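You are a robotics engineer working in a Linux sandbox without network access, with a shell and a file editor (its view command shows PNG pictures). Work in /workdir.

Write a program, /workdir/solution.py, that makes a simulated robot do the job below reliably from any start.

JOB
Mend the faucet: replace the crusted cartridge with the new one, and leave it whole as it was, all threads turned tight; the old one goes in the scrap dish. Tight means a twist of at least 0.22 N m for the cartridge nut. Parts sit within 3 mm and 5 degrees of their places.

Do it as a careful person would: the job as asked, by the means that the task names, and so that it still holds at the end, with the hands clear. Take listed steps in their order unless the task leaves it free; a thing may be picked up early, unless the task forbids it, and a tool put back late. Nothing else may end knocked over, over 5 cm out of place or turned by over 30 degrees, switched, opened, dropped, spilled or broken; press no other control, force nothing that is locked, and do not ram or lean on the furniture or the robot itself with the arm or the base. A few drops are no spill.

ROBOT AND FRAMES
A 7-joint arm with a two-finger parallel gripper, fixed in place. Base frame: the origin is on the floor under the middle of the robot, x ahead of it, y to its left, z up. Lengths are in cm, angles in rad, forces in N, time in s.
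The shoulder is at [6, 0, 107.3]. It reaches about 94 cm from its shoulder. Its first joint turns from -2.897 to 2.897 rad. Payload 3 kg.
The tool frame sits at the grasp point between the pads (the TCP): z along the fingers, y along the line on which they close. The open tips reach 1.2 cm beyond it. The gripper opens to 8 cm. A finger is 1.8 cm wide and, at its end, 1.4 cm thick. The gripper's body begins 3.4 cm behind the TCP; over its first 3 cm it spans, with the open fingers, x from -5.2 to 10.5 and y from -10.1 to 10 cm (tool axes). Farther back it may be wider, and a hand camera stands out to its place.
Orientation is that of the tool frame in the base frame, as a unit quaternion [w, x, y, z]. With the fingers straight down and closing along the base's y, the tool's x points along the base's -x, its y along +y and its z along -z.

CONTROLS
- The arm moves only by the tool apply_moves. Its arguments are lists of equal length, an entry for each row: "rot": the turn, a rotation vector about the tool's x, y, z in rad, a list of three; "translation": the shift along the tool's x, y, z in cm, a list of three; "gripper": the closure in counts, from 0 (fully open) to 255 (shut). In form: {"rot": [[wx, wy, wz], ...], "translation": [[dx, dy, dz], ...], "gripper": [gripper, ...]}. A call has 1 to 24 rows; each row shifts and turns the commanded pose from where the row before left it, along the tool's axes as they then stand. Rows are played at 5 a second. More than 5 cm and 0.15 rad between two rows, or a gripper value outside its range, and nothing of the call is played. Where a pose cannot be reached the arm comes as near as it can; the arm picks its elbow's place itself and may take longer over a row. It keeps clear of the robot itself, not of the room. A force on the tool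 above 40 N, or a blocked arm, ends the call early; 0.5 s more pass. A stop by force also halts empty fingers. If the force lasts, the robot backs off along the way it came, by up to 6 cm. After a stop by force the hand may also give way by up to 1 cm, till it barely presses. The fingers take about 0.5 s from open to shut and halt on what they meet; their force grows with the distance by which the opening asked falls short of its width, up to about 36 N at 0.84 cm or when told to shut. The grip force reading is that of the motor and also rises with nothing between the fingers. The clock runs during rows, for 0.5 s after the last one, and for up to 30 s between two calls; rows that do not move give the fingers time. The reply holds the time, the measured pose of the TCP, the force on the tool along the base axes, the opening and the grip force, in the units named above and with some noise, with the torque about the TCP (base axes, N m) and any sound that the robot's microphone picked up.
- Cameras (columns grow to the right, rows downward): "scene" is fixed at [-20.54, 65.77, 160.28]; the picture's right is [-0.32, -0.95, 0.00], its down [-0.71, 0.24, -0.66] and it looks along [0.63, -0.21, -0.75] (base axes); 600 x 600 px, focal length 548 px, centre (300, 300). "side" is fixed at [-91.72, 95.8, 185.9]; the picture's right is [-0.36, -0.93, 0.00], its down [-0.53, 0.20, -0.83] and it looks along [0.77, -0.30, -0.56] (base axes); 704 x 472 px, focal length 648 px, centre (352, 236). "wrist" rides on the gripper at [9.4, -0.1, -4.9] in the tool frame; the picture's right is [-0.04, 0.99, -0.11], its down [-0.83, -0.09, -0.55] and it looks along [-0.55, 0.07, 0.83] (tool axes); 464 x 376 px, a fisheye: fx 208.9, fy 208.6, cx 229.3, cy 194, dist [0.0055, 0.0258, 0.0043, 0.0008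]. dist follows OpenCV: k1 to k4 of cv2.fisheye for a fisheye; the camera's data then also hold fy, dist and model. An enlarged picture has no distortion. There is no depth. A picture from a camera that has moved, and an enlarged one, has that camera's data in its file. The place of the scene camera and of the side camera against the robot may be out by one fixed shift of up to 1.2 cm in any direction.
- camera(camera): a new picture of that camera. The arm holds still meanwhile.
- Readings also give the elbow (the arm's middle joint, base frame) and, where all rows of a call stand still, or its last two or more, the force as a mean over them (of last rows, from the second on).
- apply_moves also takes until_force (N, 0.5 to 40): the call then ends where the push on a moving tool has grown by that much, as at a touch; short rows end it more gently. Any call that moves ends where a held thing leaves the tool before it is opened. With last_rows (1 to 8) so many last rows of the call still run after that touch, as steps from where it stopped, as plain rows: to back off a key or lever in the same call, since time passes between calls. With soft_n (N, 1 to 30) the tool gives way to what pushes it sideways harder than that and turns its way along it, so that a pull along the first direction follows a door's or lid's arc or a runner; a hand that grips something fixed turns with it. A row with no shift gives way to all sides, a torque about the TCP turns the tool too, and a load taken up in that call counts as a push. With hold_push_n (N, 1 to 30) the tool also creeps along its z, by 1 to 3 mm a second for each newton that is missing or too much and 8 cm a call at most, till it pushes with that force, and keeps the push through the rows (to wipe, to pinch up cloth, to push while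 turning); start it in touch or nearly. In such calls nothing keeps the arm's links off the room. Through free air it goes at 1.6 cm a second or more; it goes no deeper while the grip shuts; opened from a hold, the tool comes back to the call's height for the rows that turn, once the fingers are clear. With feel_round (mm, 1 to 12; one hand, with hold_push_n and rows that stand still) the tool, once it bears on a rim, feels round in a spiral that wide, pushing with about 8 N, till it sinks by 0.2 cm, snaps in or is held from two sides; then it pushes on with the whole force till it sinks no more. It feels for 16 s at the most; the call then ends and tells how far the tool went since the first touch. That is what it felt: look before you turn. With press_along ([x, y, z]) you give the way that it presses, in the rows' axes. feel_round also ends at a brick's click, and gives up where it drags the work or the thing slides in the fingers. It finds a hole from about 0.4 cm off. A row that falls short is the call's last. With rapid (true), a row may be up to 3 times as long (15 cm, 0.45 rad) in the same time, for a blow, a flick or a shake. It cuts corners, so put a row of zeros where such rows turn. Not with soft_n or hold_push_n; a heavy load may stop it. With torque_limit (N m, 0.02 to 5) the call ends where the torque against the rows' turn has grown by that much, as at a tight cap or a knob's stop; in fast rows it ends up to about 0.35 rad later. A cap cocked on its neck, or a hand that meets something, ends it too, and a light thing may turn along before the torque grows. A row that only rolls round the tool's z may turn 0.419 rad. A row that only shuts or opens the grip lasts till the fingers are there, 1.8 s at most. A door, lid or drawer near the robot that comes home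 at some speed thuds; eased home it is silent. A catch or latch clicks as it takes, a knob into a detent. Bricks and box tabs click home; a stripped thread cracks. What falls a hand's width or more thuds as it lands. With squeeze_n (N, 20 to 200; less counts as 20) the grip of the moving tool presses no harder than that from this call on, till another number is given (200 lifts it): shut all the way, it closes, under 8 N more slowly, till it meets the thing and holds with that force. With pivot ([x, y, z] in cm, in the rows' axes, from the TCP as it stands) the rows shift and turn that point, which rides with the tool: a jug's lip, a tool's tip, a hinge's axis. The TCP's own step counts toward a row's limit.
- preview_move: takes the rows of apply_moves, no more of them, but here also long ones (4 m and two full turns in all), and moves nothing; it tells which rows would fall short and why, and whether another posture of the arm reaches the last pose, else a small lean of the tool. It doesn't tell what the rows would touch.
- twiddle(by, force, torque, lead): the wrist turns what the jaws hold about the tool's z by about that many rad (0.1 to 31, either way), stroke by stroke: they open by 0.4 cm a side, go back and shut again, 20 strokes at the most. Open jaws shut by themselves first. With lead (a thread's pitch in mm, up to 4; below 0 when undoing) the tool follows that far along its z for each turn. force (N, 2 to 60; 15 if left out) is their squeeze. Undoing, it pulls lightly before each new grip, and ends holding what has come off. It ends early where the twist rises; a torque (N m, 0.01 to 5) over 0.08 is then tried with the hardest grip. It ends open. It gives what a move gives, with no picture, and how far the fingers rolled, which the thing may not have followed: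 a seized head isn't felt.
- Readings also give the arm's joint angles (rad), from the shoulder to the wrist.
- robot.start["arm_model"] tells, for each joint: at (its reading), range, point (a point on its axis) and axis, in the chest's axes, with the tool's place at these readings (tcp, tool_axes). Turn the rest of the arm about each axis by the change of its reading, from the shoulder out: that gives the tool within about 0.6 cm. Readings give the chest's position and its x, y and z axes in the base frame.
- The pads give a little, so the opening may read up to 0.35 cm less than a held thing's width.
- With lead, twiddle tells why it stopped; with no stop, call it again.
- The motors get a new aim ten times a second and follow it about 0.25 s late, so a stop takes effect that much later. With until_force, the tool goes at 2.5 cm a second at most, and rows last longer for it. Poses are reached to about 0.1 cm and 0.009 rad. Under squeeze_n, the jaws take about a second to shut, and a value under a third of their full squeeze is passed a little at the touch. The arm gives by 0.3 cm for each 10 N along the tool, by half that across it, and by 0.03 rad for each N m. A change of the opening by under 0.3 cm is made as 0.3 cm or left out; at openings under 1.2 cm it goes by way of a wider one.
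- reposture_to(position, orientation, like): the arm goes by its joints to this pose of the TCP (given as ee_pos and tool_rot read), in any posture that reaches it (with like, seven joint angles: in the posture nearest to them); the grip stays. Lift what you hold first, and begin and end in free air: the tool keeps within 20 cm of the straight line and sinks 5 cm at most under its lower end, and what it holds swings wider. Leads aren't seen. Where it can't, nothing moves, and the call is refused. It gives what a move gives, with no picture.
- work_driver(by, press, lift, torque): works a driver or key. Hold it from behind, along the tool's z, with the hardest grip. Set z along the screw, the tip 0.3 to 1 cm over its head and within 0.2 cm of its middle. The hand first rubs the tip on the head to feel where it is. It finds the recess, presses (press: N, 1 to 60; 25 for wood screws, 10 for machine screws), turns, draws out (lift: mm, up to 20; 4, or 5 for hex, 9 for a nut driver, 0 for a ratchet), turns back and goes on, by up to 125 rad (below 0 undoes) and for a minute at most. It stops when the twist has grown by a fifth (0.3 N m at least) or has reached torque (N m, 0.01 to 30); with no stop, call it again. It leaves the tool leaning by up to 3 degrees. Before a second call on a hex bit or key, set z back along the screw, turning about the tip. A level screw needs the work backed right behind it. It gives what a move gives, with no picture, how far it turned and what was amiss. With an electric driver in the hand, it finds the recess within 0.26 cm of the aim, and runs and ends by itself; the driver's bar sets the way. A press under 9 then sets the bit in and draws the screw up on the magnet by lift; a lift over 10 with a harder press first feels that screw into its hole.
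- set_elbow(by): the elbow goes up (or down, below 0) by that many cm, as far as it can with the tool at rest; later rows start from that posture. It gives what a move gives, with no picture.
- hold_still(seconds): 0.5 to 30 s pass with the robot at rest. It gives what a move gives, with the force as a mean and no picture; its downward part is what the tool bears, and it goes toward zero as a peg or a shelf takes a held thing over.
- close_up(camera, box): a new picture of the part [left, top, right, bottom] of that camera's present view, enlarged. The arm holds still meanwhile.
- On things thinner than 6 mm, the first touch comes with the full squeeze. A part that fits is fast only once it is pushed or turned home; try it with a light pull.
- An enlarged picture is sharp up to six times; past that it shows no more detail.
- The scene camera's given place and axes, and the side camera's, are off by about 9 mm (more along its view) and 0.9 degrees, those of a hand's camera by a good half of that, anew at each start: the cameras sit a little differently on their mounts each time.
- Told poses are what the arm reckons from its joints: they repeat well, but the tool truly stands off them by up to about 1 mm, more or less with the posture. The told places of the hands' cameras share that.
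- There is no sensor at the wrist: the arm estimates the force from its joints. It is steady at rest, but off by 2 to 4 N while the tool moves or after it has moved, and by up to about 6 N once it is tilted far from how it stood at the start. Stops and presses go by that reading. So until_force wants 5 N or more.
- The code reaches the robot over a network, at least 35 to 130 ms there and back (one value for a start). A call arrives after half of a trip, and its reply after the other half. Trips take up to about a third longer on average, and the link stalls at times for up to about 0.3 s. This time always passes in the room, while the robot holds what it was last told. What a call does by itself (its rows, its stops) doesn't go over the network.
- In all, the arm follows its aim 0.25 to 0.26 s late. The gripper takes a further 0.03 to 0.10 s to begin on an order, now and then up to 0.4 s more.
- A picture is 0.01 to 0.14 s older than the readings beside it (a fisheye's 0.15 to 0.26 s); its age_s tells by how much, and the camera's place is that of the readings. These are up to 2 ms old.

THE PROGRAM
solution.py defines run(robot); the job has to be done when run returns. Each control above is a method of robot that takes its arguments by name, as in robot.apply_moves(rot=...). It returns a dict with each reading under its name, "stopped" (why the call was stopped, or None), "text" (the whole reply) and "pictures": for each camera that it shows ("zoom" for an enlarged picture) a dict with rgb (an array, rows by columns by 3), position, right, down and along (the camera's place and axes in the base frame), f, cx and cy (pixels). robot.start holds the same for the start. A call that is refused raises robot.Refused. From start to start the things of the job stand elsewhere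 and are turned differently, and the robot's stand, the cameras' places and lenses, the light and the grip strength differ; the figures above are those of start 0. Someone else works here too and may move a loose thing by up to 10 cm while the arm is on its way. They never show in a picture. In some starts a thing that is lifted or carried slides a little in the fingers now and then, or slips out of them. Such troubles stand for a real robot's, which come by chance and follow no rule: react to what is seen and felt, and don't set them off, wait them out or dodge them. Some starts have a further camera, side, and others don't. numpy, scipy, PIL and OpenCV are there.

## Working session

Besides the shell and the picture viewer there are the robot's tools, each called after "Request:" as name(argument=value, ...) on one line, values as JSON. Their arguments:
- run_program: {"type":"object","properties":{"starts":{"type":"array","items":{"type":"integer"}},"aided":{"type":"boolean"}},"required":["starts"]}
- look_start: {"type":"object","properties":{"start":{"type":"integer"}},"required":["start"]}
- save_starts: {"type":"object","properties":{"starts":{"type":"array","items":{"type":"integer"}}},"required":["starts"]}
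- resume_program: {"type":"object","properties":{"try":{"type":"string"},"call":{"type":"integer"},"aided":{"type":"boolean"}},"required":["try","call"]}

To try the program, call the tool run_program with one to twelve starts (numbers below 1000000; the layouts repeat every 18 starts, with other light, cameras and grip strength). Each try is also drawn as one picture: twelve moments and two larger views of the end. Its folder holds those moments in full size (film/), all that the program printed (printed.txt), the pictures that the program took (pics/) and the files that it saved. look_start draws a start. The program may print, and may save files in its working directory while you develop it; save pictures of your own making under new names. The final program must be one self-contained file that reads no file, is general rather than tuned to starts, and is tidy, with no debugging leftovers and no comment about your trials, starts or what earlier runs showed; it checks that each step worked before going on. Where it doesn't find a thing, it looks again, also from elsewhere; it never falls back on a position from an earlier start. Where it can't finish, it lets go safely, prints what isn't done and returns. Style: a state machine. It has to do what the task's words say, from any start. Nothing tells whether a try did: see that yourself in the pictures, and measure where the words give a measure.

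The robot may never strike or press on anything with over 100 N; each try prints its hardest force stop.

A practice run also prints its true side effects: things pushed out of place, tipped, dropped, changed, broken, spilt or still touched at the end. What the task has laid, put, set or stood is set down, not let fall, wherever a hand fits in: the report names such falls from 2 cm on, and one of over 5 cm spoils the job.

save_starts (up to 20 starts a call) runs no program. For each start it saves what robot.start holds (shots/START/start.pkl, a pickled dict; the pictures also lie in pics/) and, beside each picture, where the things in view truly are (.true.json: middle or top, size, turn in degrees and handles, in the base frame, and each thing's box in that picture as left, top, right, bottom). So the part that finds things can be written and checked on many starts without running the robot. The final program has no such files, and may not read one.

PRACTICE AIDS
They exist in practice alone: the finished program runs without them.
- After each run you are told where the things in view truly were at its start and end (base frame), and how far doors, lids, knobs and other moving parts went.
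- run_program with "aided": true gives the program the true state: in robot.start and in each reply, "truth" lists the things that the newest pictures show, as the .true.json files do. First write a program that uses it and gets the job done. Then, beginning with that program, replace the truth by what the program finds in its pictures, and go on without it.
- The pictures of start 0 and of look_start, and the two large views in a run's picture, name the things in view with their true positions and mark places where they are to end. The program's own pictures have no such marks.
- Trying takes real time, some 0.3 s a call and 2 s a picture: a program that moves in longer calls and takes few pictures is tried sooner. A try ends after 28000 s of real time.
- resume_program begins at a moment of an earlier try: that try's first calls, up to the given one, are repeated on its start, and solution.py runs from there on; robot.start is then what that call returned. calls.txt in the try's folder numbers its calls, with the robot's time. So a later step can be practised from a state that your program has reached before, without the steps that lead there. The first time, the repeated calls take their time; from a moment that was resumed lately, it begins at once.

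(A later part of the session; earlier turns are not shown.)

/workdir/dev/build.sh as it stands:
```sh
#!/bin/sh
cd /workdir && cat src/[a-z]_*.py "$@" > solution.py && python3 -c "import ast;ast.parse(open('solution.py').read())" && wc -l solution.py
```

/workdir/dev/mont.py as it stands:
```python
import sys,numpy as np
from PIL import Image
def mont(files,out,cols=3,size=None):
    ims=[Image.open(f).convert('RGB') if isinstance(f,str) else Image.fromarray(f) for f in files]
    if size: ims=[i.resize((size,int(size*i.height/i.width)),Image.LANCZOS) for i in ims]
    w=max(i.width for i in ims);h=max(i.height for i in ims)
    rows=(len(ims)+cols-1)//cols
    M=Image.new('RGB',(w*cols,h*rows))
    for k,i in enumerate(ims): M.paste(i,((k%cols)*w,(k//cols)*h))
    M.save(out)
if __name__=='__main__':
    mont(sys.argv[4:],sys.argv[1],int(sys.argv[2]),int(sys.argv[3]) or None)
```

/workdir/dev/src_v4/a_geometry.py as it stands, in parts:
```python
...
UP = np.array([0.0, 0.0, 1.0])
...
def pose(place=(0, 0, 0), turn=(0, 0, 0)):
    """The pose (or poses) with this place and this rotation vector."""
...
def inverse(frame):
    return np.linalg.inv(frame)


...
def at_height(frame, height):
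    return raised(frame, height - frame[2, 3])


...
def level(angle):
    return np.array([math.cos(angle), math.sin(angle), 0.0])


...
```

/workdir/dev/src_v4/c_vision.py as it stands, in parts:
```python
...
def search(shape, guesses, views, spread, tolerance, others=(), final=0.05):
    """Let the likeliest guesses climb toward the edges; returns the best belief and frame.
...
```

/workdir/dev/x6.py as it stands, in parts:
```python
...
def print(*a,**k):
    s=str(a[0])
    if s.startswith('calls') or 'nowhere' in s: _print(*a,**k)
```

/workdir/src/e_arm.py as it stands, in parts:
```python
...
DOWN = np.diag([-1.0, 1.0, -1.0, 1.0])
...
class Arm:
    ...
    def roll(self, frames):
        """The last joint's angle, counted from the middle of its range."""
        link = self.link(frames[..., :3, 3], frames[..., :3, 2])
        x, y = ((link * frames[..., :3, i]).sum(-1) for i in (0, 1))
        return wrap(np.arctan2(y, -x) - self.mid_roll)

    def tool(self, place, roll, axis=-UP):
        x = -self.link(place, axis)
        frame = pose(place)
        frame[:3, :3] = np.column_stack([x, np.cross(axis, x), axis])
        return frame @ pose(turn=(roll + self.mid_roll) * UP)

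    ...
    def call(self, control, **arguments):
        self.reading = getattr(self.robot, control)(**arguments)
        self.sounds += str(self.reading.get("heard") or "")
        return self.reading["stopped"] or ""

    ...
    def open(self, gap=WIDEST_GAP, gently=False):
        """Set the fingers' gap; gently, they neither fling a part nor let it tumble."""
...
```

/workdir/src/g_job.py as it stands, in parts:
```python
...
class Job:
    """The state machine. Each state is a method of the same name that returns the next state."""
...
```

Request:
run_program(starts=[1057,1201,1012,247], aided=true)

```text
start 1057: the program ran to its end; ended at 1 s after 6 calls; force stops 0; side effects: none; picture: runs/085_start1057/film.png
truly, at the start (base frame, cm): new cartridge middle [4.2, 51.7, 77.0], turned 100.0 degrees; faucet shroud middle [16.5, 59.7, 81.9], turned -32.0 degrees; faucet lever middle [19.5, 57.8, 85.2], turned -32.0 degrees; faucet scrap top [26.9, 39.5, 74.2], turned -46.0 degrees
truly, at the end (base frame, cm): new cartridge middle [4.2, 51.7, 77.0], turned 100.0 degrees; faucet shroud middle [16.5, 59.7, 81.9], turned -32.0 degrees; faucet lever middle [19.5, 57.8, 85.2], turned -32.0 degrees; faucet scrap top [26.9, 39.5, 74.2], turned -46.0 degrees
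refused 1.2 50 115 it found no way there; nothing moved 0.9
refused 0.6 40 115 it found no way there; nothing moved 0.8
refused 0 40 115 it found no way there; nothing moved 0.9
refused -0.6 40 120 it found no way there; nothing moved 0.9
refused 0 40 135 it found no way there; nothing moved 1.0
refused -1.0 35 140 it found no way there; nothing moved 0.8

start 1201: the program ran to its end; ended at 1 s after 6 calls; force stops 0; side effects: none; picture: runs/085_start1201/film.png
truly, at the start (base frame, cm): new cartridge middle [4.2, 51.7, 77.0], turned 100.0 degrees; faucet shroud middle [16.5, 59.7, 81.9], turned -32.0 degrees; faucet lever middle [19.5, 57.8, 85.2], turned -32.0 degrees; faucet scrap top [26.9, 39.5, 74.2], turned -46.0 degrees
truly, at the end (base frame, cm): new cartridge middle [4.2, 51.7, 77.0], turned 100.0 degrees; faucet shroud middle [16.5, 59.7, 81.9], turned -32.0 degrees; faucet lever middle [19.5, 57.8, 85.2], turned -32.0 degrees; faucet scrap top [26.9, 39.5, 74.2], turned -46.0 degrees
refused 1.2 50 115 it found no way there; nothing moved 1.0
refused 0.6 40 115 it found no way there; nothing moved 0.9
refused 0 40 115 it found no way there; nothing moved 0.9
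refused -0.6 40 120 it found no way there; nothing moved 0.9
refused 0 40 135 it found no way there; nothing moved 0.9
refused -1.0 35 140 it found no way there; nothing moved 0.8

start 1012: the program ran to its end; ended at 1 s after 6 calls; force stops 0; side effects: none; picture: runs/085_start1012/film.png
truly, at the start (base frame, cm): new cartridge middle [9.5, 64.8, 76.5], turned 90.0 degrees; faucet shroud middle [20.8, 52.5, 81.3], turned -36.0 degrees; faucet lever middle [23.6, 50.5, 84.5], turned -36.0 degrees; faucet scrap top [33.2, 29.5, 73.7], turned -47.0 degrees
truly, at the end (base frame, cm): new cartridge middle [9.5, 64.8, 76.5], turned 90.0 degrees; faucet shroud middle [20.8, 52.5, 81.3], turned -36.0 degrees; faucet lever middle [23.6, 50.5, 84.5], turned -36.0 degrees; faucet scrap top [33.2, 29.5, 73.7], turned -47.0 degrees
refused 1.2 50 115 it found no way there; nothing moved 0.9
refused 0.6 40 115 it found no way there; nothing moved 1.1
refused 0 40 115 it found no way there; nothing moved 0.8
refused -0.6 40 120 it found no way there; nothing moved 0.8
refused 0 40 135 it found no way there; nothing moved 0.9
refused -1.0 35 140 it found no way there; nothing moved 0.8

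start 247: the program ran to its end; ended at 4 s after 1 calls; force stops 0; side effects: none; picture: runs/085_start247/film.png
truly, at the start (base frame, cm): new cartridge middle [4.2, 51.7, 77.0], turned 100.0 degrees; faucet shroud middle [16.6, 59.7, 81.9], turned -32.0 degrees; faucet lever middle [19.6, 57.8, 85.2], turned -32.0 degrees; faucet scrap top [26.9, 39.5, 74.2], turned -46.0 degrees
truly, at the end (base frame, cm): new cartridge middle [4.2, 51.7, 77.0], turned 100.0 degrees; faucet shroud middle [16.6, 59.7, 81.9], turned -32.0 degrees; faucet lever middle [19.6, 57.8, 85.2], turned -32.0 degrees; faucet scrap top [26.9, 39.5, 74.2], turned -46.0 degrees; scrap dish middle [26.9, 39.5, 75.2], turned -46.0 degrees; leaflet middle [34.8, 71.9, 87.4], turned -26.0 degrees
ok 1.2 50 115 4.4 [24.11, 46.64, 114.97] [0.002, 0.836, -0.549, -0.002] [1.162, -0.187, 0.033, 2.075, 0.01, 1.255, -0.787] [6.6, 2.2, 139.9] None
```

```bash
cd /workdir && cat > dev/x1.py <<'E'


def run(robot):
    j = Job(robot); arm = j.arm
    def show(tag):
        r = arm.reading
        print(tag, r["time_s"], r["ee_pos"], r["joint angles"], r["elbow"], r["stopped"])
    def go(options):
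        for bearing, radius, height in options:
            goal = at_height(arm.tool(arm.shoulder + 50 * level(bearing), 0.0), height)
            goal[:2, 3] = (arm.shoulder + radius * level(bearing))[:2]
            usual = [bearing, -0.8, 0, 2.3, 0, 1.6, float(arm.mid_roll)]
            try:
                arm.call("reposture_to", position=goal[:3, 3].tolist(), like=usual,
                      orientation=np.roll(Rotation.from_matrix(goal[:3, :3]).as_quat(), 1).tolist())
                show(f"ok {bearing} {radius} {height}")
                robot.camera(camera="side")
                return True
            except robot.Refused as e:
                print("refused", bearing, radius, height, str(e)[:40])
    if not go([(1.2, 10, 130), (2.2, 10, 130), (2.7, 10, 130)]):
        go([(2.8, 30, 120), (2.8, 38, 115), (2.6, 44, 110)])
        go([(1.2, 10, 130), (2.2, 10, 130), (2.7, 10, 130)])
    if not go([(1.2, 45, 115)]):
        go([(1.2, 10, 130)])
        go([(1.2, 45, 115)])
E
dev/build.sh dev/x1.py
```

```text
2080 solution.py
```

Request:
run_program(starts=[1057,1201,1012], aided=true)

```text
start 1057: the program ran to its end; ended at 6 s after 12 calls; force stops 0; side effects: none; picture: runs/086_start1057/film.png
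truly, at the start (base frame, cm): new cartridge middle [4.2, 51.7, 77.0], turned 100.0 degrees; faucet shroud middle [16.5, 59.7, 81.9], turned -32.0 degrees; faucet lever middle [19.5, 57.8, 85.2], turned -32.0 degrees; faucet scrap top [26.9, 39.5, 74.2], turned -46.0 degrees
truly, at the end (base frame, cm): new cartridge middle [4.2, 51.7, 77.0], turned 100.0 degrees; faucet shroud middle [16.5, 59.7, 81.9], turned -32.0 degrees; faucet lever middle [19.5, 57.8, 85.2], turned -32.0 degrees; faucet scrap top [26.9, 39.5, 74.2], turned -46.0 degrees
refused 1.2 10 130 it found no way there; nothing moved
refused 2.2 10 130 it found no way there; nothing moved
refused 2.7 10 130 it found no way there; nothing moved
refused 2.8 30 120 it found no way there; nothing moved
ok 2.8 38 115 5.6 [-29.8, 12.76, 114.98] [2.74, -0.565, 0.049, 2.416, 0.028, 1.293, -0.813] [14.99, -4.32, 138.4] None
refused 1.2 10 130 it found no way there; nothing moved
refused 2.2 10 130 it found no way there; nothing moved
refused 2.7 10 130 it found no way there; nothing moved
refused 1.2 45 115 it found no way there; nothing moved
refused 1.2 10 130 it found no way there; nothing moved
refused 1.2 45 115 it found no way there; nothing moved

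start 1201: the program ran to its end; ended at 7 s after 12 calls; force stops 0; side effects: none; picture: runs/086_start1201/film.png
truly, at the start (base frame, cm): new cartridge middle [4.2, 51.7, 77.0], turned 100.0 degrees; faucet shroud middle [16.5, 59.7, 81.9], turned -32.0 degrees; faucet lever middle [19.5, 57.8, 85.2], turned -32.0 degrees; faucet scrap top [26.9, 39.5, 74.2], turned -46.0 degrees
truly, at the end (base frame, cm): new cartridge middle [4.2, 51.7, 77.0], turned 100.0 degrees; faucet shroud middle [16.5, 59.7, 81.9], turned -32.0 degrees; faucet lever middle [19.5, 57.8, 85.2], turned -32.0 degrees; faucet scrap top [26.9, 39.5, 74.2], turned -46.0 degrees
refused 1.2 10 130 it found no way there; nothing moved
refused 2.2 10 130 it found no way there; nothing moved
refused 2.7 10 130 it found no way there; nothing moved
refused 2.8 30 120 it found no way there; nothing moved
ok 2.8 38 115 6.0 [-29.8, 12.74, 114.98] [2.726, -0.567, 0.063, 2.417, 0.03, 1.292, -0.812] [15.01, -4.5, 138.42] None
refused 1.2 10 130 it found no way there; nothing moved
refused 2.2 10 130 it found no way there; nothing moved
refused 2.7 10 130 it found no way there; nothing moved
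refused 1.2 45 115 it found no way there; nothing moved
refused 1.2 10 130 it found no way there; nothing moved
refused 1.2 45 115 it found no way there; nothing moved

start 1012: the program ran to its end; ended at 13 s after 11 calls; force stops 0; side effects: none; picture: runs/086_start1012/film.png
truly, at the start (base frame, cm): new cartridge middle [9.5, 64.8, 76.5], turned 90.0 degrees; faucet shroud middle [20.8, 52.5, 81.3], turned -36.0 degrees; faucet lever middle [23.6, 50.5, 84.5], turned -36.0 degrees; faucet scrap top [33.2, 29.5, 73.7], turned -47.0 degrees
truly, at the end (base frame, cm): new cartridge middle [9.5, 64.8, 76.5], turned 90.0 degrees; faucet shroud middle [20.8, 52.5, 81.3], turned -36.0 degrees; faucet lever middle [23.6, 50.5, 84.5], turned -36.0 degrees; faucet scrap top [33.2, 29.5, 73.7], turned -47.0 degrees; leaflet middle [41.5, 63.3, 86.6], turned -19.0 degrees; scrap dish middle [33.2, 29.5, 74.7], turned -47.0 degrees
refused 1.2 10 130 it found no way there; nothing moved
refused 2.2 10 130 it found no way there; nothing moved
refused 2.7 10 130 it found no way there; nothing moved
refused 2.8 30 120 it found no way there; nothing moved
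ok 2.8 38 115 6.3 [-29.85, 12.77, 114.99] [2.728, -0.564, 0.059, 2.414, 0.033, 1.293, -0.812] [14.87, -4.39, 138.41] None
refused 1.2 10 130 it found no way there; nothing moved
refused 2.2 10 130 it found no way there; nothing moved
refused 2.7 10 130 it found no way there; nothing moved
ok 1.2 45 115 12.8 [22.37, 41.94, 114.98] [1.592, -0.367, -0.346, 2.229, -0.126, 1.262, -0.677] [8.9, -4.02, 139.61] None
```

```bash
cd /workdir && ls runs/086_start1057/pics runs/086_start1201/pics runs/086_start1012/film; python3 dev/mont.py /tmp/m.png 3 520 $(ls runs/086_start1057/pics/*side.png | tail -1) $(ls runs/086_start1201/pics/*side.png | tail -1) shots/8/pics/000_side.png shots/{1003,1021,1039,1075,1093,1111}/pics/000_side.png
```

```text
runs/086_start1012/film:
00_0s.png
01_0s.png
02_6s.png
03_6s.png
04_6s.png
05_6s.png
06_13s.png
07_13s.png
08_13s.png
09_13s.png
10_13s.png
11_13s.png

runs/086_start1057/pics:
000_scene.json
000_scene.png
000_side.json
000_side.png
000_wrist.json
000_wrist.png
007_side.json
007_side.png

runs/086_start1201/pics:
000_scene.json
000_scene.png
000_side.json
000_side.png
000_wrist.json
000_wrist.png
007_side.json
007_side.png
```

View /tmp/m.png

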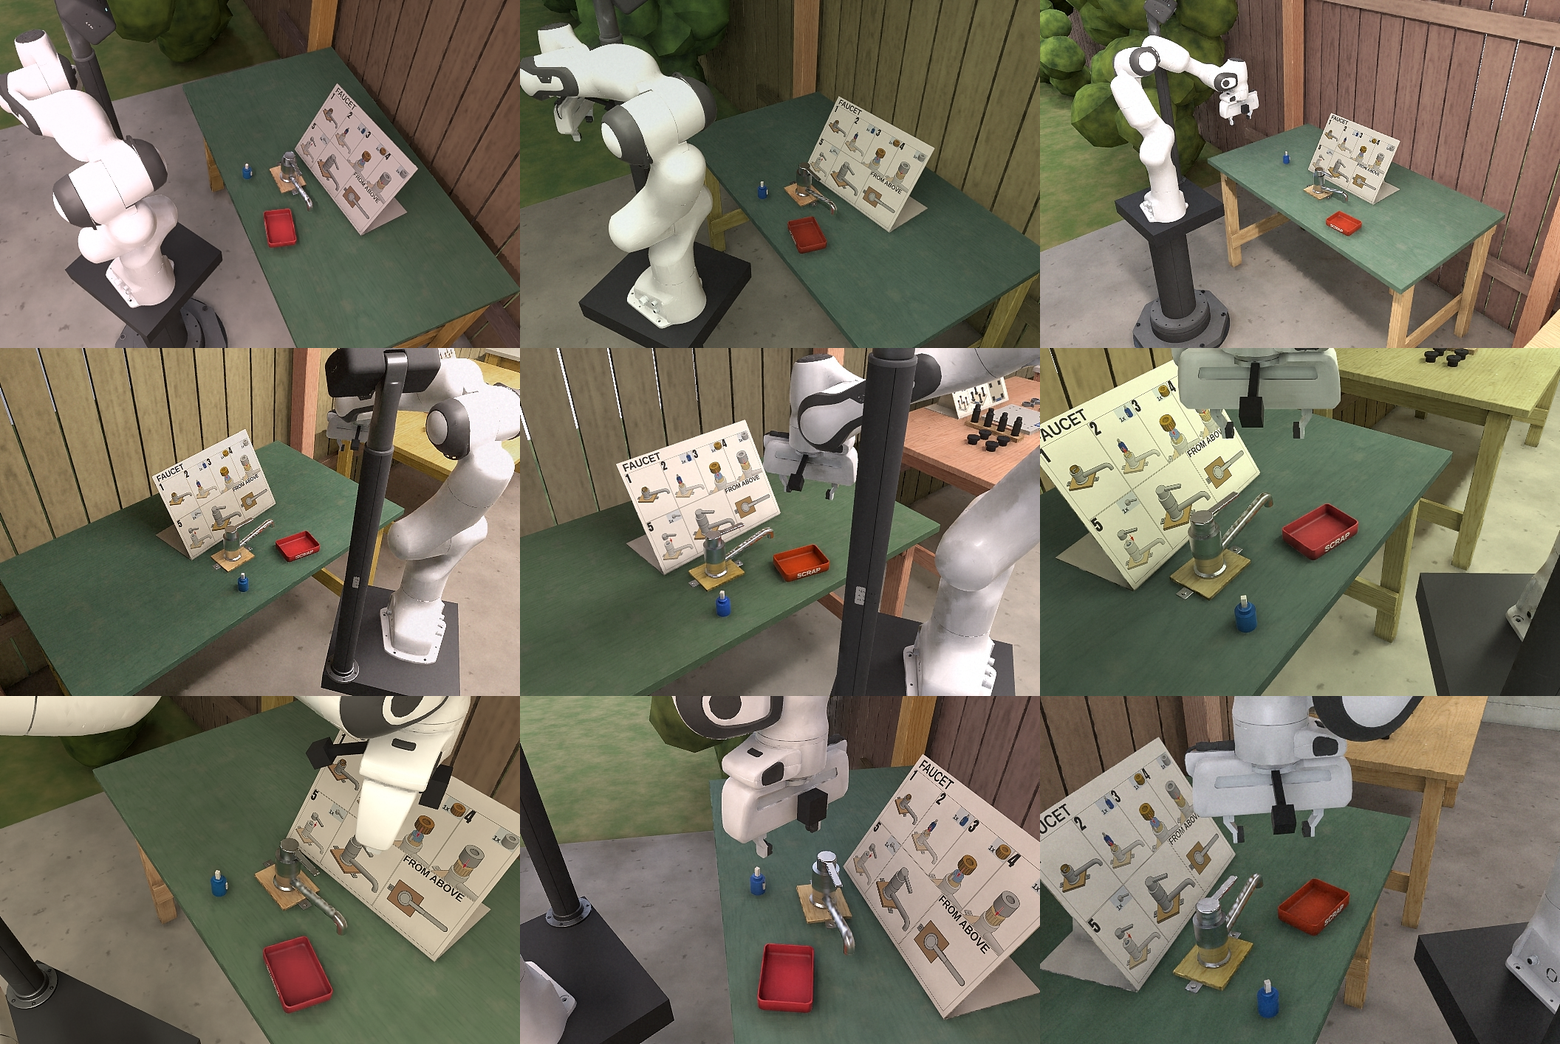

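```bash
cd /workdir && cat > dev/x1.py <<'E'


def run(robot):
    j = Job(robot); arm = j.arm
    def at(bearing, radius, height, roll):
        return at_height(pose(arm.shoulder + radius * level(bearing), (bearing + roll) * UP) @ DOWN, height)
    goal = at(2.8, 38, 115, 0)
    arm.call("reposture_to", position=goal[:3, 3].tolist(), like=[2.8, -0.8, 0, 2.3, 0, 1.6, 0],
             orientation=np.roll(Rotation.from_matrix(goal[:3, :3]).as_quat(), 1).tolist())
    shown = False
    for roll in (0, 1.57, -1.57):
        for height in (112, 118, 124, 130, 136, 144):
            line = []
            for radius in (6, 9, 12, 15, 18):
                poses = np.array([arm.frame, at(2.8, 30, max(height, 120), 0), at(2.8, 22, height, 0), at(2.8, radius, height, roll)]
                                 + [at(b, radius, height, roll) for b in np.linspace(2.6, 1.4, 7)] + [at(1.4, 45, 115, 0)])
                steps = inverse(poses[:-1]) @ poses[1:]
                r = robot.preview_move(translation=steps[:, :3, 3].tolist(),
                             rot=Rotation.from_matrix(steps[:, :3, :3]).as_rotvec().tolist(), gripper=[0] * len(steps))
                if not shown:
                    print({k: v for k, v in r.items() if k != "truth"}); shown = True
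                import re
                m = re.search(r"rows? (\d+)", r["text"])
                line.append((m.group(1) + ("b" if "body" in r["text"] else "s" if "itself" in r["text"] else "?")) if m else r["text"][:20])
            print(roll, height, line)
E
dev/build.sh dev/x1.py
```

```text
2079 solution.py
```

Request:
run_program(starts=[1057], aided=true)

```text
start 1057: the program ran to its end; ended at 14 s after 91 calls; force stops 0; side effects: none; picture: runs/087_start1057/film.png
truly, at the start (base frame, cm): new cartridge middle [4.2, 51.7, 77.0], turned 100.0 degrees; faucet shroud middle [16.5, 59.7, 81.9], turned -32.0 degrees; faucet lever middle [19.5, 57.8, 85.2], turned -32.0 degrees; faucet scrap top [26.9, 39.5, 74.2], turned -46.0 degrees
truly, at the end (base frame, cm): new cartridge middle [4.2, 51.7, 77.0], turned 100.0 degrees; faucet shroud middle [16.5, 59.7, 81.9], turned -32.0 degrees; faucet lever middle [19.5, 57.8, 85.2], turned -32.0 degrees; faucet scrap top [26.9, 39.5, 74.2], turned -46.0 degrees
{'stopped': None, 'text': "would fall short: row 1, 2, 3, 4, 5, 6, 7, 8, 9, 10, 11 (row 1: the arm would meet the robot's body; short by 3.5 cm and 0.0 rad; another posture of the arm reaches the last pose)", 'would fall short': "row 1, 2, 3, 4, 5, 6, 7, 8, 9, 10, 11 (row 1: the arm would meet the robot's body; short by 3.5 cm and 0.0 rad; another posture of the arm reaches the last pose)", 'pictures': {}}
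0 112 ['1b', '1b', '1b', '1b', '1b']
0 118 ['1b', '1b', '1b', '1b', '1b']
0 124 ['1b', '1b', '1b', '1b', '1b']
0 130 ['1b', '1b', '1b', '1b', '1b']
0 136 ['1b', '1b', '1b', '1b', '1b']
0 144 ['1b', '1b', '1b', '1b', '1b']
1.57 112 ['1b', '1b', '1b', '1b', '1b']
1.57 118 ['1b', '1b', '1b', '1b', '1b']
1.57 124 ['1b', '1b', '1b', '1b', '1b']
1.57 130 ['1b', '1b', '1b', '1b', '1b']
1.57 136 ['1b', '1b', '1b', '1b', '1b']
1.57 144 ['1b', '1b', '1b', '1b', '1b']
-1.57 112 ['1b', '1b', '1b', '1b', '1b']
-1.57 118 ['1b', '1b', '1b', '1b', '1b']
-1.57 124 ['1b', '1b', '1b', '1b', '1b']
-1.57 130 ['1b', '1b', '1b', '1b', '1b']
-1.57 136 ['1b', '1b', '1b', '1b', '1b']
-1.57 144 ['1b', '1b', '1b', '1b', '1b']
```

```bash
cd /workdir && python3 - <<'E'
s=open('dev/x1.py').read()
s=s.replace("at(2.8, 30, max(height, 120), 0), at(2.8, 22, height, 0), at(2.8, radius, height, roll)]","at(3.2, 38, max(height, 120), 0), at(3.2, 22, height, 0), at(3.2, radius, height, roll)]").replace("np.linspace(2.6, 1.4, 7)","np.linspace(2.9, 1.4, 7)")
s=s.replace('''line.append((m.group(1) +''','''line.append((r["text"].split("row")[1].strip(" (").replace(" ","") +''')
open('dev/x1.py','w').write(s)
E
dev/build.sh dev/x1.py
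```

```text
2079 solution.py
```

Request:
run_program(starts=[1057], aided=true)

```text
start 1057: the program ran to its end; ended at 14 s after 91 calls; force stops 0; side effects: none; picture: runs/088_start1057/film.png
truly, at the start (base frame, cm): new cartridge middle [4.2, 51.7, 77.0], turned 100.0 degrees; faucet shroud middle [16.5, 59.7, 81.9], turned -32.0 degrees; faucet lever middle [19.5, 57.8, 85.2], turned -32.0 degrees; faucet scrap top [26.9, 39.5, 74.2], turned -46.0 degrees
truly, at the end (base frame, cm): new cartridge middle [4.2, 51.7, 77.0], turned 100.0 degrees; faucet shroud middle [16.5, 59.7, 81.9], turned -32.0 degrees; faucet lever middle [19.5, 57.8, 85.2], turned -32.0 degrees; faucet scrap top [26.9, 39.5, 74.2], turned -46.0 degrees
: 'would fall short: row 3, 4, 5, 6, 7, 8, 9, 10, 11 (row 3: joint 1, 2 at its end (1 is at the shoulder); short by 3.1 cm and 0.0 rad; another posture of the arm reaches the last pose)', 'would fall short': 'row 3, 4, 5, 6, 7, 8, 9, 10, 11 (row 3: joint 1, 2 at its end (1 is at the shoulder); short by 3.1 cm and 0.0 rad; another posture of the arm reaches the last pose)', 'pictures': {}}
0 112 ['3,4,5,6,7,8,9,10,11?', 'every row is in reac', 'every row is in reac', 'every row is in reac', 'every row is in reac']
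0 118 ['every row is in reac', 'every row is in reac', 'every row is in reac', 'every row is in reac', 'every row is in reac']
0 124 ['every row is in reac', 'every row is in reac', 'every row is in reac', 'every row is in reac', '6,7,8,9,10,11b']
0 130 ['every row is in reac', 'every row is in reac', 'every row is in reac', '6,7,8b', '5,6,7,8,9,10,11b']
0 136 ['every row is in reac', 'every row is in reac', 'every row is in reac', '5,6,7,8b', '5,6,7,8,9,10,11b']
0 144 ['every row is in reac', 'every row is in reac', 'every row is in reac', '4,5,6,7,8,9,10,11b', '4,5,6,7,8,9,10,11b']
1.57 112 ['3,4,5,6,7,8,9,10,11b', '3,4,5,6,7,8,9,10,11b', 'every row is in reac', 'every row is in reac', '5,6,7,8,9,10,11b']
1.57 118 ['every row is in reac', 'every row is in reac', 'every row is in reac', 'every row is in reac', '5,6,7,8,9,10,11b']
1.57 124 ['every row is in reac', 'every row is in reac', 'every row is in reac', 'every row is in reac', '5,6,7,8,9,10,11b']
1.57 130 ['every row is in reac', 'every row is in reac', 'every row is in reac', '6,7,8b', '5,6,7,8,9,10,11b']
1.57 136 ['every row is in reac', 'every row is in reac', '6,7,8,9,10,11b', '5,6,7,8,9,10,11b', '5,6,7,8,9,10,11b']
1.57 144 ['every row is in reac', 'every row is in reac', '5,6,7,8,9,10,11b', '4,5,6,7,8,9,10,11b', '4,5,6,7,8,9,10,11b']
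-1.57 112 ['3,4,5,6,7,8,9,10,11b', '3,4,5,6,7,8,9,10,11b', 'every row is in reac', '6b', '6,7,8,9,10,11b']
-1.57 118 ['every row is in reac', 'every row is in reac', 'every row is in reac', '6b', '6,7,8,9,10,11b']
-1.57 124 ['every row is in reac', 'every row is in reac', 'every row is in reac', '6,7b', '5,6,7,8,9,10,11b']
-1.57 130 ['every row is in reac', 'every row is in reac', 'every row is in reac', '6,7b', '5,6,7,8,9,10,11b']
-1.57 136 ['every row is in reac', 'every row is in reac', '7,8,9,10,11b', '5,6,7,8,9,10,11b', '5,6,7,8,9,10,11b']
-1.57 144 ['every row is in reac', '6,7,8,9,10,11b', '6,7,8,9,10,11b', '5,6,7,8,9,10,11b', '5,6,7,8,9,10,11b']
```

```bash
cd /workdir && cat dev/build.sh && cat src/e_arm.py && cat dev/x1.py
```

```text
#!/bin/sh
cd /workdir && cat src/[a-z]_*.py "$@" > solution.py && python3 -c "import ast;ast.parse(open('solution.py').read())" && wc -l solution.py
# --------------------------------------------------------------------- arm

UPPER_ARM, FOREARM, WRIST_LINK, HAND_LENGTH = 32.66, 39.28, 8.8, 20.7
FOREARM_KINK = 0.21     # by which the fifth joint's axis dips below the forearm
WIDEST_GAP = 8.0
DOWN = np.diag([-1.0, 1.0, -1.0, 1.0])


def closure_for(gap):
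    return max(0, round(255 * (1 - gap / WIDEST_GAP)))


def gap_for(width):
    """The gap with which the fingers go round something of this width."""
    return round(min(width + 2.4, WIDEST_GAP), 1)


class Trouble(Exception):
    """A step didn't work."""


class Dropped(Trouble):
    """The part is no longer in the fingers."""


class Arm:
    """Moves, grips and pictures, with a simple model of what the arm can reach."""

    def __init__(self, robot):
        self.robot, self.reading = robot, robot.start
        self.aim = self.home = self.frame
        self.closure = 0
        self.holding = False
        self.sounds = ""
        model = robot.start["arm_model"]
        self.shoulder = np.add(robot.start["chest position"], model["point"][0])
        self.mid_roll, self.roll_span = np.mean(model["range"][6]), np.ptp(model["range"][6]) / 2
        self.mount = Mount()
        self.first_view = View(robot.start["pictures"]["wrist"], self.mount)
        self.camera = inverse(self.frame) @ self.first_view.told

    @property
    def frame(self):
        turn = Rotation.from_quat(np.roll(self.reading["tool_rot"], -1))
        return pose(self.reading["ee_pos"], turn.as_rotvec())

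    @property
    def gap(self):
        return round(self.reading["finger_gap"], 1)

    @property
    def twisted(self):
        """Whether the wrist has turned over, out of the posture that the model assumes."""
        return abs(self.reading["joint angles"][4]) > 1.7

    # Reach

    def outward(self, places):
        return unit((places - self.shoulder) * [1, 1, 0])

    def forearm_line(self, wrist, kink=0.0):
        """The way from the elbow to this wrist, with the elbow standing as high as it can."""
        reach = wrist - self.shoulder
        span = np.linalg.norm(reach, axis=-1, keepdims=True)
        bend = np.arccos(np.minimum((FOREARM ** 2 + span ** 2 - UPPER_ARM ** 2)
                                    / (2 * FOREARM * span), 1))
        slope = np.minimum(bend + kink - np.arcsin(reach[..., 2:] / span), 1.25)
        return self.outward(wrist) * np.cos(slope) - UP * np.sin(slope)

    def flexion(self, place, axis):
        """How far the hand is bent down from the fifth joint's axis, and that axis."""
        flange = place - HAND_LENGTH * axis
        wrist = flange - WRIST_LINK * square_to(self.outward(flange), axis)
        forearm = self.forearm_line(wrist, FOREARM_KINK)
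        return (square_to(-UP, forearm) * axis).sum(-1), forearm

    def link(self, place, axis):
        """The direction of the short link between the wrist and the hand."""
        flexion, forearm = self.flexion(place, axis)
        lacking = np.maximum(0, 0.25 - flexion)[..., None]
        return square_to(forearm + lacking * square_to(UP, forearm), axis)

    def wrist(self, frames):
        place, axis = frames[..., :3, 3], frames[..., :3, 2]
        return place - HAND_LENGTH * axis - WRIST_LINK * self.link(place, axis)

    def roll(self, frames):
        """The last joint's angle, counted from the middle of its range."""
        link = self.link(frames[..., :3, 3], frames[..., :3, 2])
        x, y = ((link * frames[..., :3, i]).sum(-1) for i in (0, 1))
        return wrap(np.arctan2(y, -x) - self.mid_roll)

    def tool(self, place, roll, axis=-UP):
        x = -self.link(place, axis)
        frame = pose(place)
        frame[:3, :3] = np.column_stack([x, np.cross(axis, x), axis])
        return frame @ pose(turn=(roll + self.mid_roll) * UP)

    def slack(self, frames):
        """How much farther the arm could stretch."""
        return UPPER_ARM + FOREARM - np.linalg.norm(self.wrist(frames) - self.shoulder, axis=-1)

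    def reaches(self, frames, spare=0.3, flexion=0.1):
        """Whether the arm can take these poses. With less flexion its wrist may turn over."""
        return ((self.slack(frames) > spare)
                & (self.flexion(frames[..., :3, 3], frames[..., :3, 2])[0] > flexion)
                & (flat_distance(self.wrist(frames), self.shoulder) > 24)
                & (np.abs(self.roll(frames)) < self.roll_span - 0.22))

    def within_reach(self, frames):
        """These poses, drawn in toward the shoulder where the arm can't stretch to them."""
        lacking = np.maximum(0, 0.3 - self.slack(frames))[:, None]
        return pose(lacking * unit(self.shoulder - self.wrist(frames))) @ frames

    def forearm(self, frame):
        """The room that the wrist and the forearm take up."""
        wrist = self.wrist(frame)
        way = -self.forearm_line(wrist)
        return Shape(1.0).rod(6.0, wrist - 3 * way, wrist + 25 * way, marked=False)

    def path(self, start, goal, step=3.0, turn=0.13):
        """Poses along a straight line, rolling the way that keeps the last joint in range."""
        shift, swing = goal[:3, 3] - start[:3, 3], turn_between(start[:3, 2], goal[:3, 2])
        joint = self.reading["joint angles"][6] - self.mid_roll
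        roll = joint + wrap(self.roll(start) - joint)
        rolled = self.roll(goal) - roll

        def poses(count):
            return np.array([self.tool(start[:3, 3] + t * shift, roll + t * rolled,
                                       pose(turn=t * swing)[:3, :3] @ start[:3, 2])
                             for t in np.linspace(0, 1, count + 1)])

        coarse = poses(16)
        steps = inverse(coarse[:-1]) @ coarse[1:]
        turning = len(steps) * Rotation.from_matrix(steps[:, :3, :3]).magnitude().max()
        return poses(math.ceil(max(1, np.linalg.norm(shift) / step, turning / turn)))[1:]

    # Motion

    def call(self, control, **arguments):
        self.reading = getattr(self.robot, control)(**arguments)
        self.sounds += str(self.reading.get("heard") or "")
        return self.reading["stopped"] or ""

    def play(self, frames, **options):
        """Run through these poses; returns why the arm stopped early, if it did."""
        for start in range(0, len(frames), 24):
            poses = np.array([self.aim, *frames[start:start + 24]])
            steps = inverse(poses[:-1]) @ poses[1:]
            stop = self.call("apply_moves", translation=steps[:, :3, 3].tolist(),
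                             rot=Rotation.from_matrix(steps[:, :3, :3]).as_rotvec().tolist(),
                             gripper=[self.closure] * len(steps), **options)
            self.aim = self.frame
            if self.holding and (self.gap < 0.3 or "left the tool" in stop):
                self.holding = False
                raise Dropped("it slipped out of the fingers")
            if stop or "hold_push_n" in options:
                return stop
            error = np.abs(self.aim - poses[-1])
            give = 0.05 * np.linalg.norm(self.reading["force"])
            if error[:3, 3].max() > 2 + give or error[:3, :3].max() > 0.12:
                raise Trouble("the arm fell short")
            self.aim = poses[-1]
        return ""

    def feel(self, goal, step, force):
        """Move until the tool meets this much resistance; returns whether it did."""
        return bool(self.play(self.path(self.aim, goal, step), until_force=force))

    def follow(self, frames, **options):
        """Move through what should be free air."""
        if self.play(self.within_reach(np.array(frames)), **options):
            raise Trouble("the arm met something on its way")

    def move(self, goal, step=3.0, **options):
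        if not np.allclose(self.aim, goal, atol=0.002):
            self.follow(self.path(self.aim, goal, step), **options)

    def rise_to(self, height, step=3.0):
        self.move(at_height(self.aim, max(height, self.aim[2, 3])), step)

    def come_forward(self):
        """Swing the hand out from behind the shoulder, where the robot's body is in its way."""
        x, y = (self.aim[:3, 3] - self.shoulder)[:2]
        if x < 0:
            swing = math.copysign(math.pi / 2, y) - math.atan2(y, x)
            self.move(pose(self.shoulder, swing * UP) @ pose(-self.shoulder) @ self.aim)

    def back_off(self, distance):
        """Draw back along the fingers by this distance, or as far as the arm can."""
        self.play(self.within_reach(self.path(self.aim, self.aim @ pose(-distance * UP), 0.8)))

    def settle(self, goal, tolerance=0.04):
        """Take out what is left of the error between the measured pose and the goal."""
        for _ in range(3):
            self.aim = self.frame
            error = np.abs(self.aim - goal)
            if error[:3, 3].max() <= tolerance and error[:3, :3].max() <= tolerance / 8:
                break
            self.move(goal, 0.5, until_force=12)

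    def raise_elbow(self):
        """Bring the elbow back up if it has sagged to one side."""
        across = unit(np.cross(UP, self.wrist(self.frame) - self.shoulder))
        if abs((self.reading["elbow"] - self.shoulder) @ across) > 6:
            self.call("set_elbow", by=20)

    def untwist(self, height):
        """Swing the whole arm up to this height, and go by its joints to its usual posture."""
        bearing = self.reading["joint angles"][0]
        swings = np.outer(0.03 * np.arange(30), np.cross(level(bearing), UP))
        way = pose(self.shoulder, swings) @ pose(-self.shoulder) @ self.aim
        self.play(way[way[:, 2, 3] < height], until_force=10)
        if self.frame[2, 3] < height - 5:
            raise Trouble("the arm has no room to turn its wrist back")
        goal = at_height(self.tool(self.shoulder + 50 * level(bearing), 0.0), height)
        usual = [bearing, *self.robot.start["joint angles"][1:6], float(self.mid_roll)]
        self.call("reposture_to", position=goal[:3, 3].tolist(), like=usual,
                  orientation=np.roll(Rotation.from_matrix(goal[:3, :3]).as_quat(), 1).tolist())
        self.aim = self.frame
        if self.twisted:
            raise Trouble("the wrist didn't turn back")

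    def shut(self, force):
        self.closure = 255
        self.play([self.aim] * 3, squeeze_n=force)

    def open(self, gap=WIDEST_GAP, gently=False):
        """Set the fingers' gap; gently, they neither fling a part nor let it tumble."""
        self.holding = False
        gap = min(gap, WIDEST_GAP)
        self.closure, change = closure_for(gap), abs(gap - self.gap)
        if change > 0.3:
            gaps = np.linspace(self.gap, gap, 1 + int(gently * change / 0.35))[1:]
            closures = [closure_for(g) for g in gaps] or [self.closure] * 2
            still = [[0, 0, 0]] * len(closures)
            if self.call("apply_moves", translation=still, rot=still, gripper=closures):
                self.aim = self.frame

    def twiddle(self, **arguments):
        """Turn what is between the fingers and let it go; returns why that ended early."""
        if not self.holding:
            self.raise_elbow()
        axis = self.frame[:3, 3]
        stop = self.call("twiddle", **arguments)
        self.aim, self.holding, self.closure = self.frame, False, closure_for(self.gap)
        if flat_distance(self.frame[:3, 3], axis) > 0.6:
            raise Trouble("the hand has wandered off the thread's axis")
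        return stop

    # Pictures

    def hand(self, frame):
        return [Thing("palm", PALM, frame), Thing("fingers", fingers(self.gap), frame)]

    def foreseen(self, frame):
        """The hand camera as it would stand with the tool in this pose."""
        view = copy.copy(self.first_view)
        view.told, view.blockers = frame @ self.camera, self.hand(frame)
        return view

    def wide_view(self):
        self.call("hold_still", seconds=0.5)
        picture = self.robot.camera(camera="wrist")["pictures"]["wrist"]
        return View(picture, self.mount, self.hand(self.frame))

    def close_view(self, points, margin=15):
        """A picture enlarged round these points."""
        self.call("hold_still", seconds=0.5)
        view = self.foreseen(self.frame)
        pixels = view.project(points)
        half = min(np.ptp(pixels, axis=0).max() / 2 + margin, 0.36 * view.size.min())
        middle = np.clip((pixels.min(0) + pixels.max(0)) / 2, half, view.size - half)
        box = [int(v) for v in (*(middle - half), *(middle + half))]
        picture = self.robot.close_up(camera="wrist", box=box)["pictures"]["zoom"]
        return View(picture, self.mount, self.hand(self.frame))




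def run(robot):
    j = Job(robot); arm = j.arm
    def at(bearing, radius, height, roll):
        return at_height(pose(arm.shoulder + radius * level(bearing), (bearing + roll) * UP) @ DOWN, height)
    goal = at(2.8, 38, 115, 0)
    arm.call("reposture_to", position=goal[:3, 3].tolist(), like=[2.8, -0.8, 0, 2.3, 0, 1.6, 0],
             orientation=np.roll(Rotation.from_matrix(goal[:3, :3]).as_quat(), 1).tolist())
    shown = False
    for roll in (0, 1.57, -1.57):
        for height in (112, 118, 124, 130, 136, 144):
            line = []
            for radius in (6, 9, 12, 15, 18):
                poses = np.array([arm.frame, at(3.2, 38, max(height, 120), 0), at(3.2, 22, height, 0), at(3.2, radius, height, roll)]
                                 + [at(b, radius, height, roll) for b in np.linspace(2.9, 1.4, 7)] + [at(1.4, 45, 115, 0)])
                steps = inverse(poses[:-1]) @ poses[1:]
                r = robot.preview_move(translation=steps[:, :3, 3].tolist(),
                             rot=Rotation.from_matrix(steps[:, :3, :3]).as_rotvec().tolist(), gripper=[0] * len(steps))
                if not shown:
                    print({k: v for k, v in r.items() if k != "truth"}); shown = True
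                import re
                m = re.search(r"rows? (\d+)", r["text"])
                line.append((r["text"].split("row")[1].strip(" (").replace(" ","") + ("b" if "body" in r["text"] else "s" if "itself" in r["text"] else "?")) if m else r["text"][:20])
            print(roll, height, line)
```

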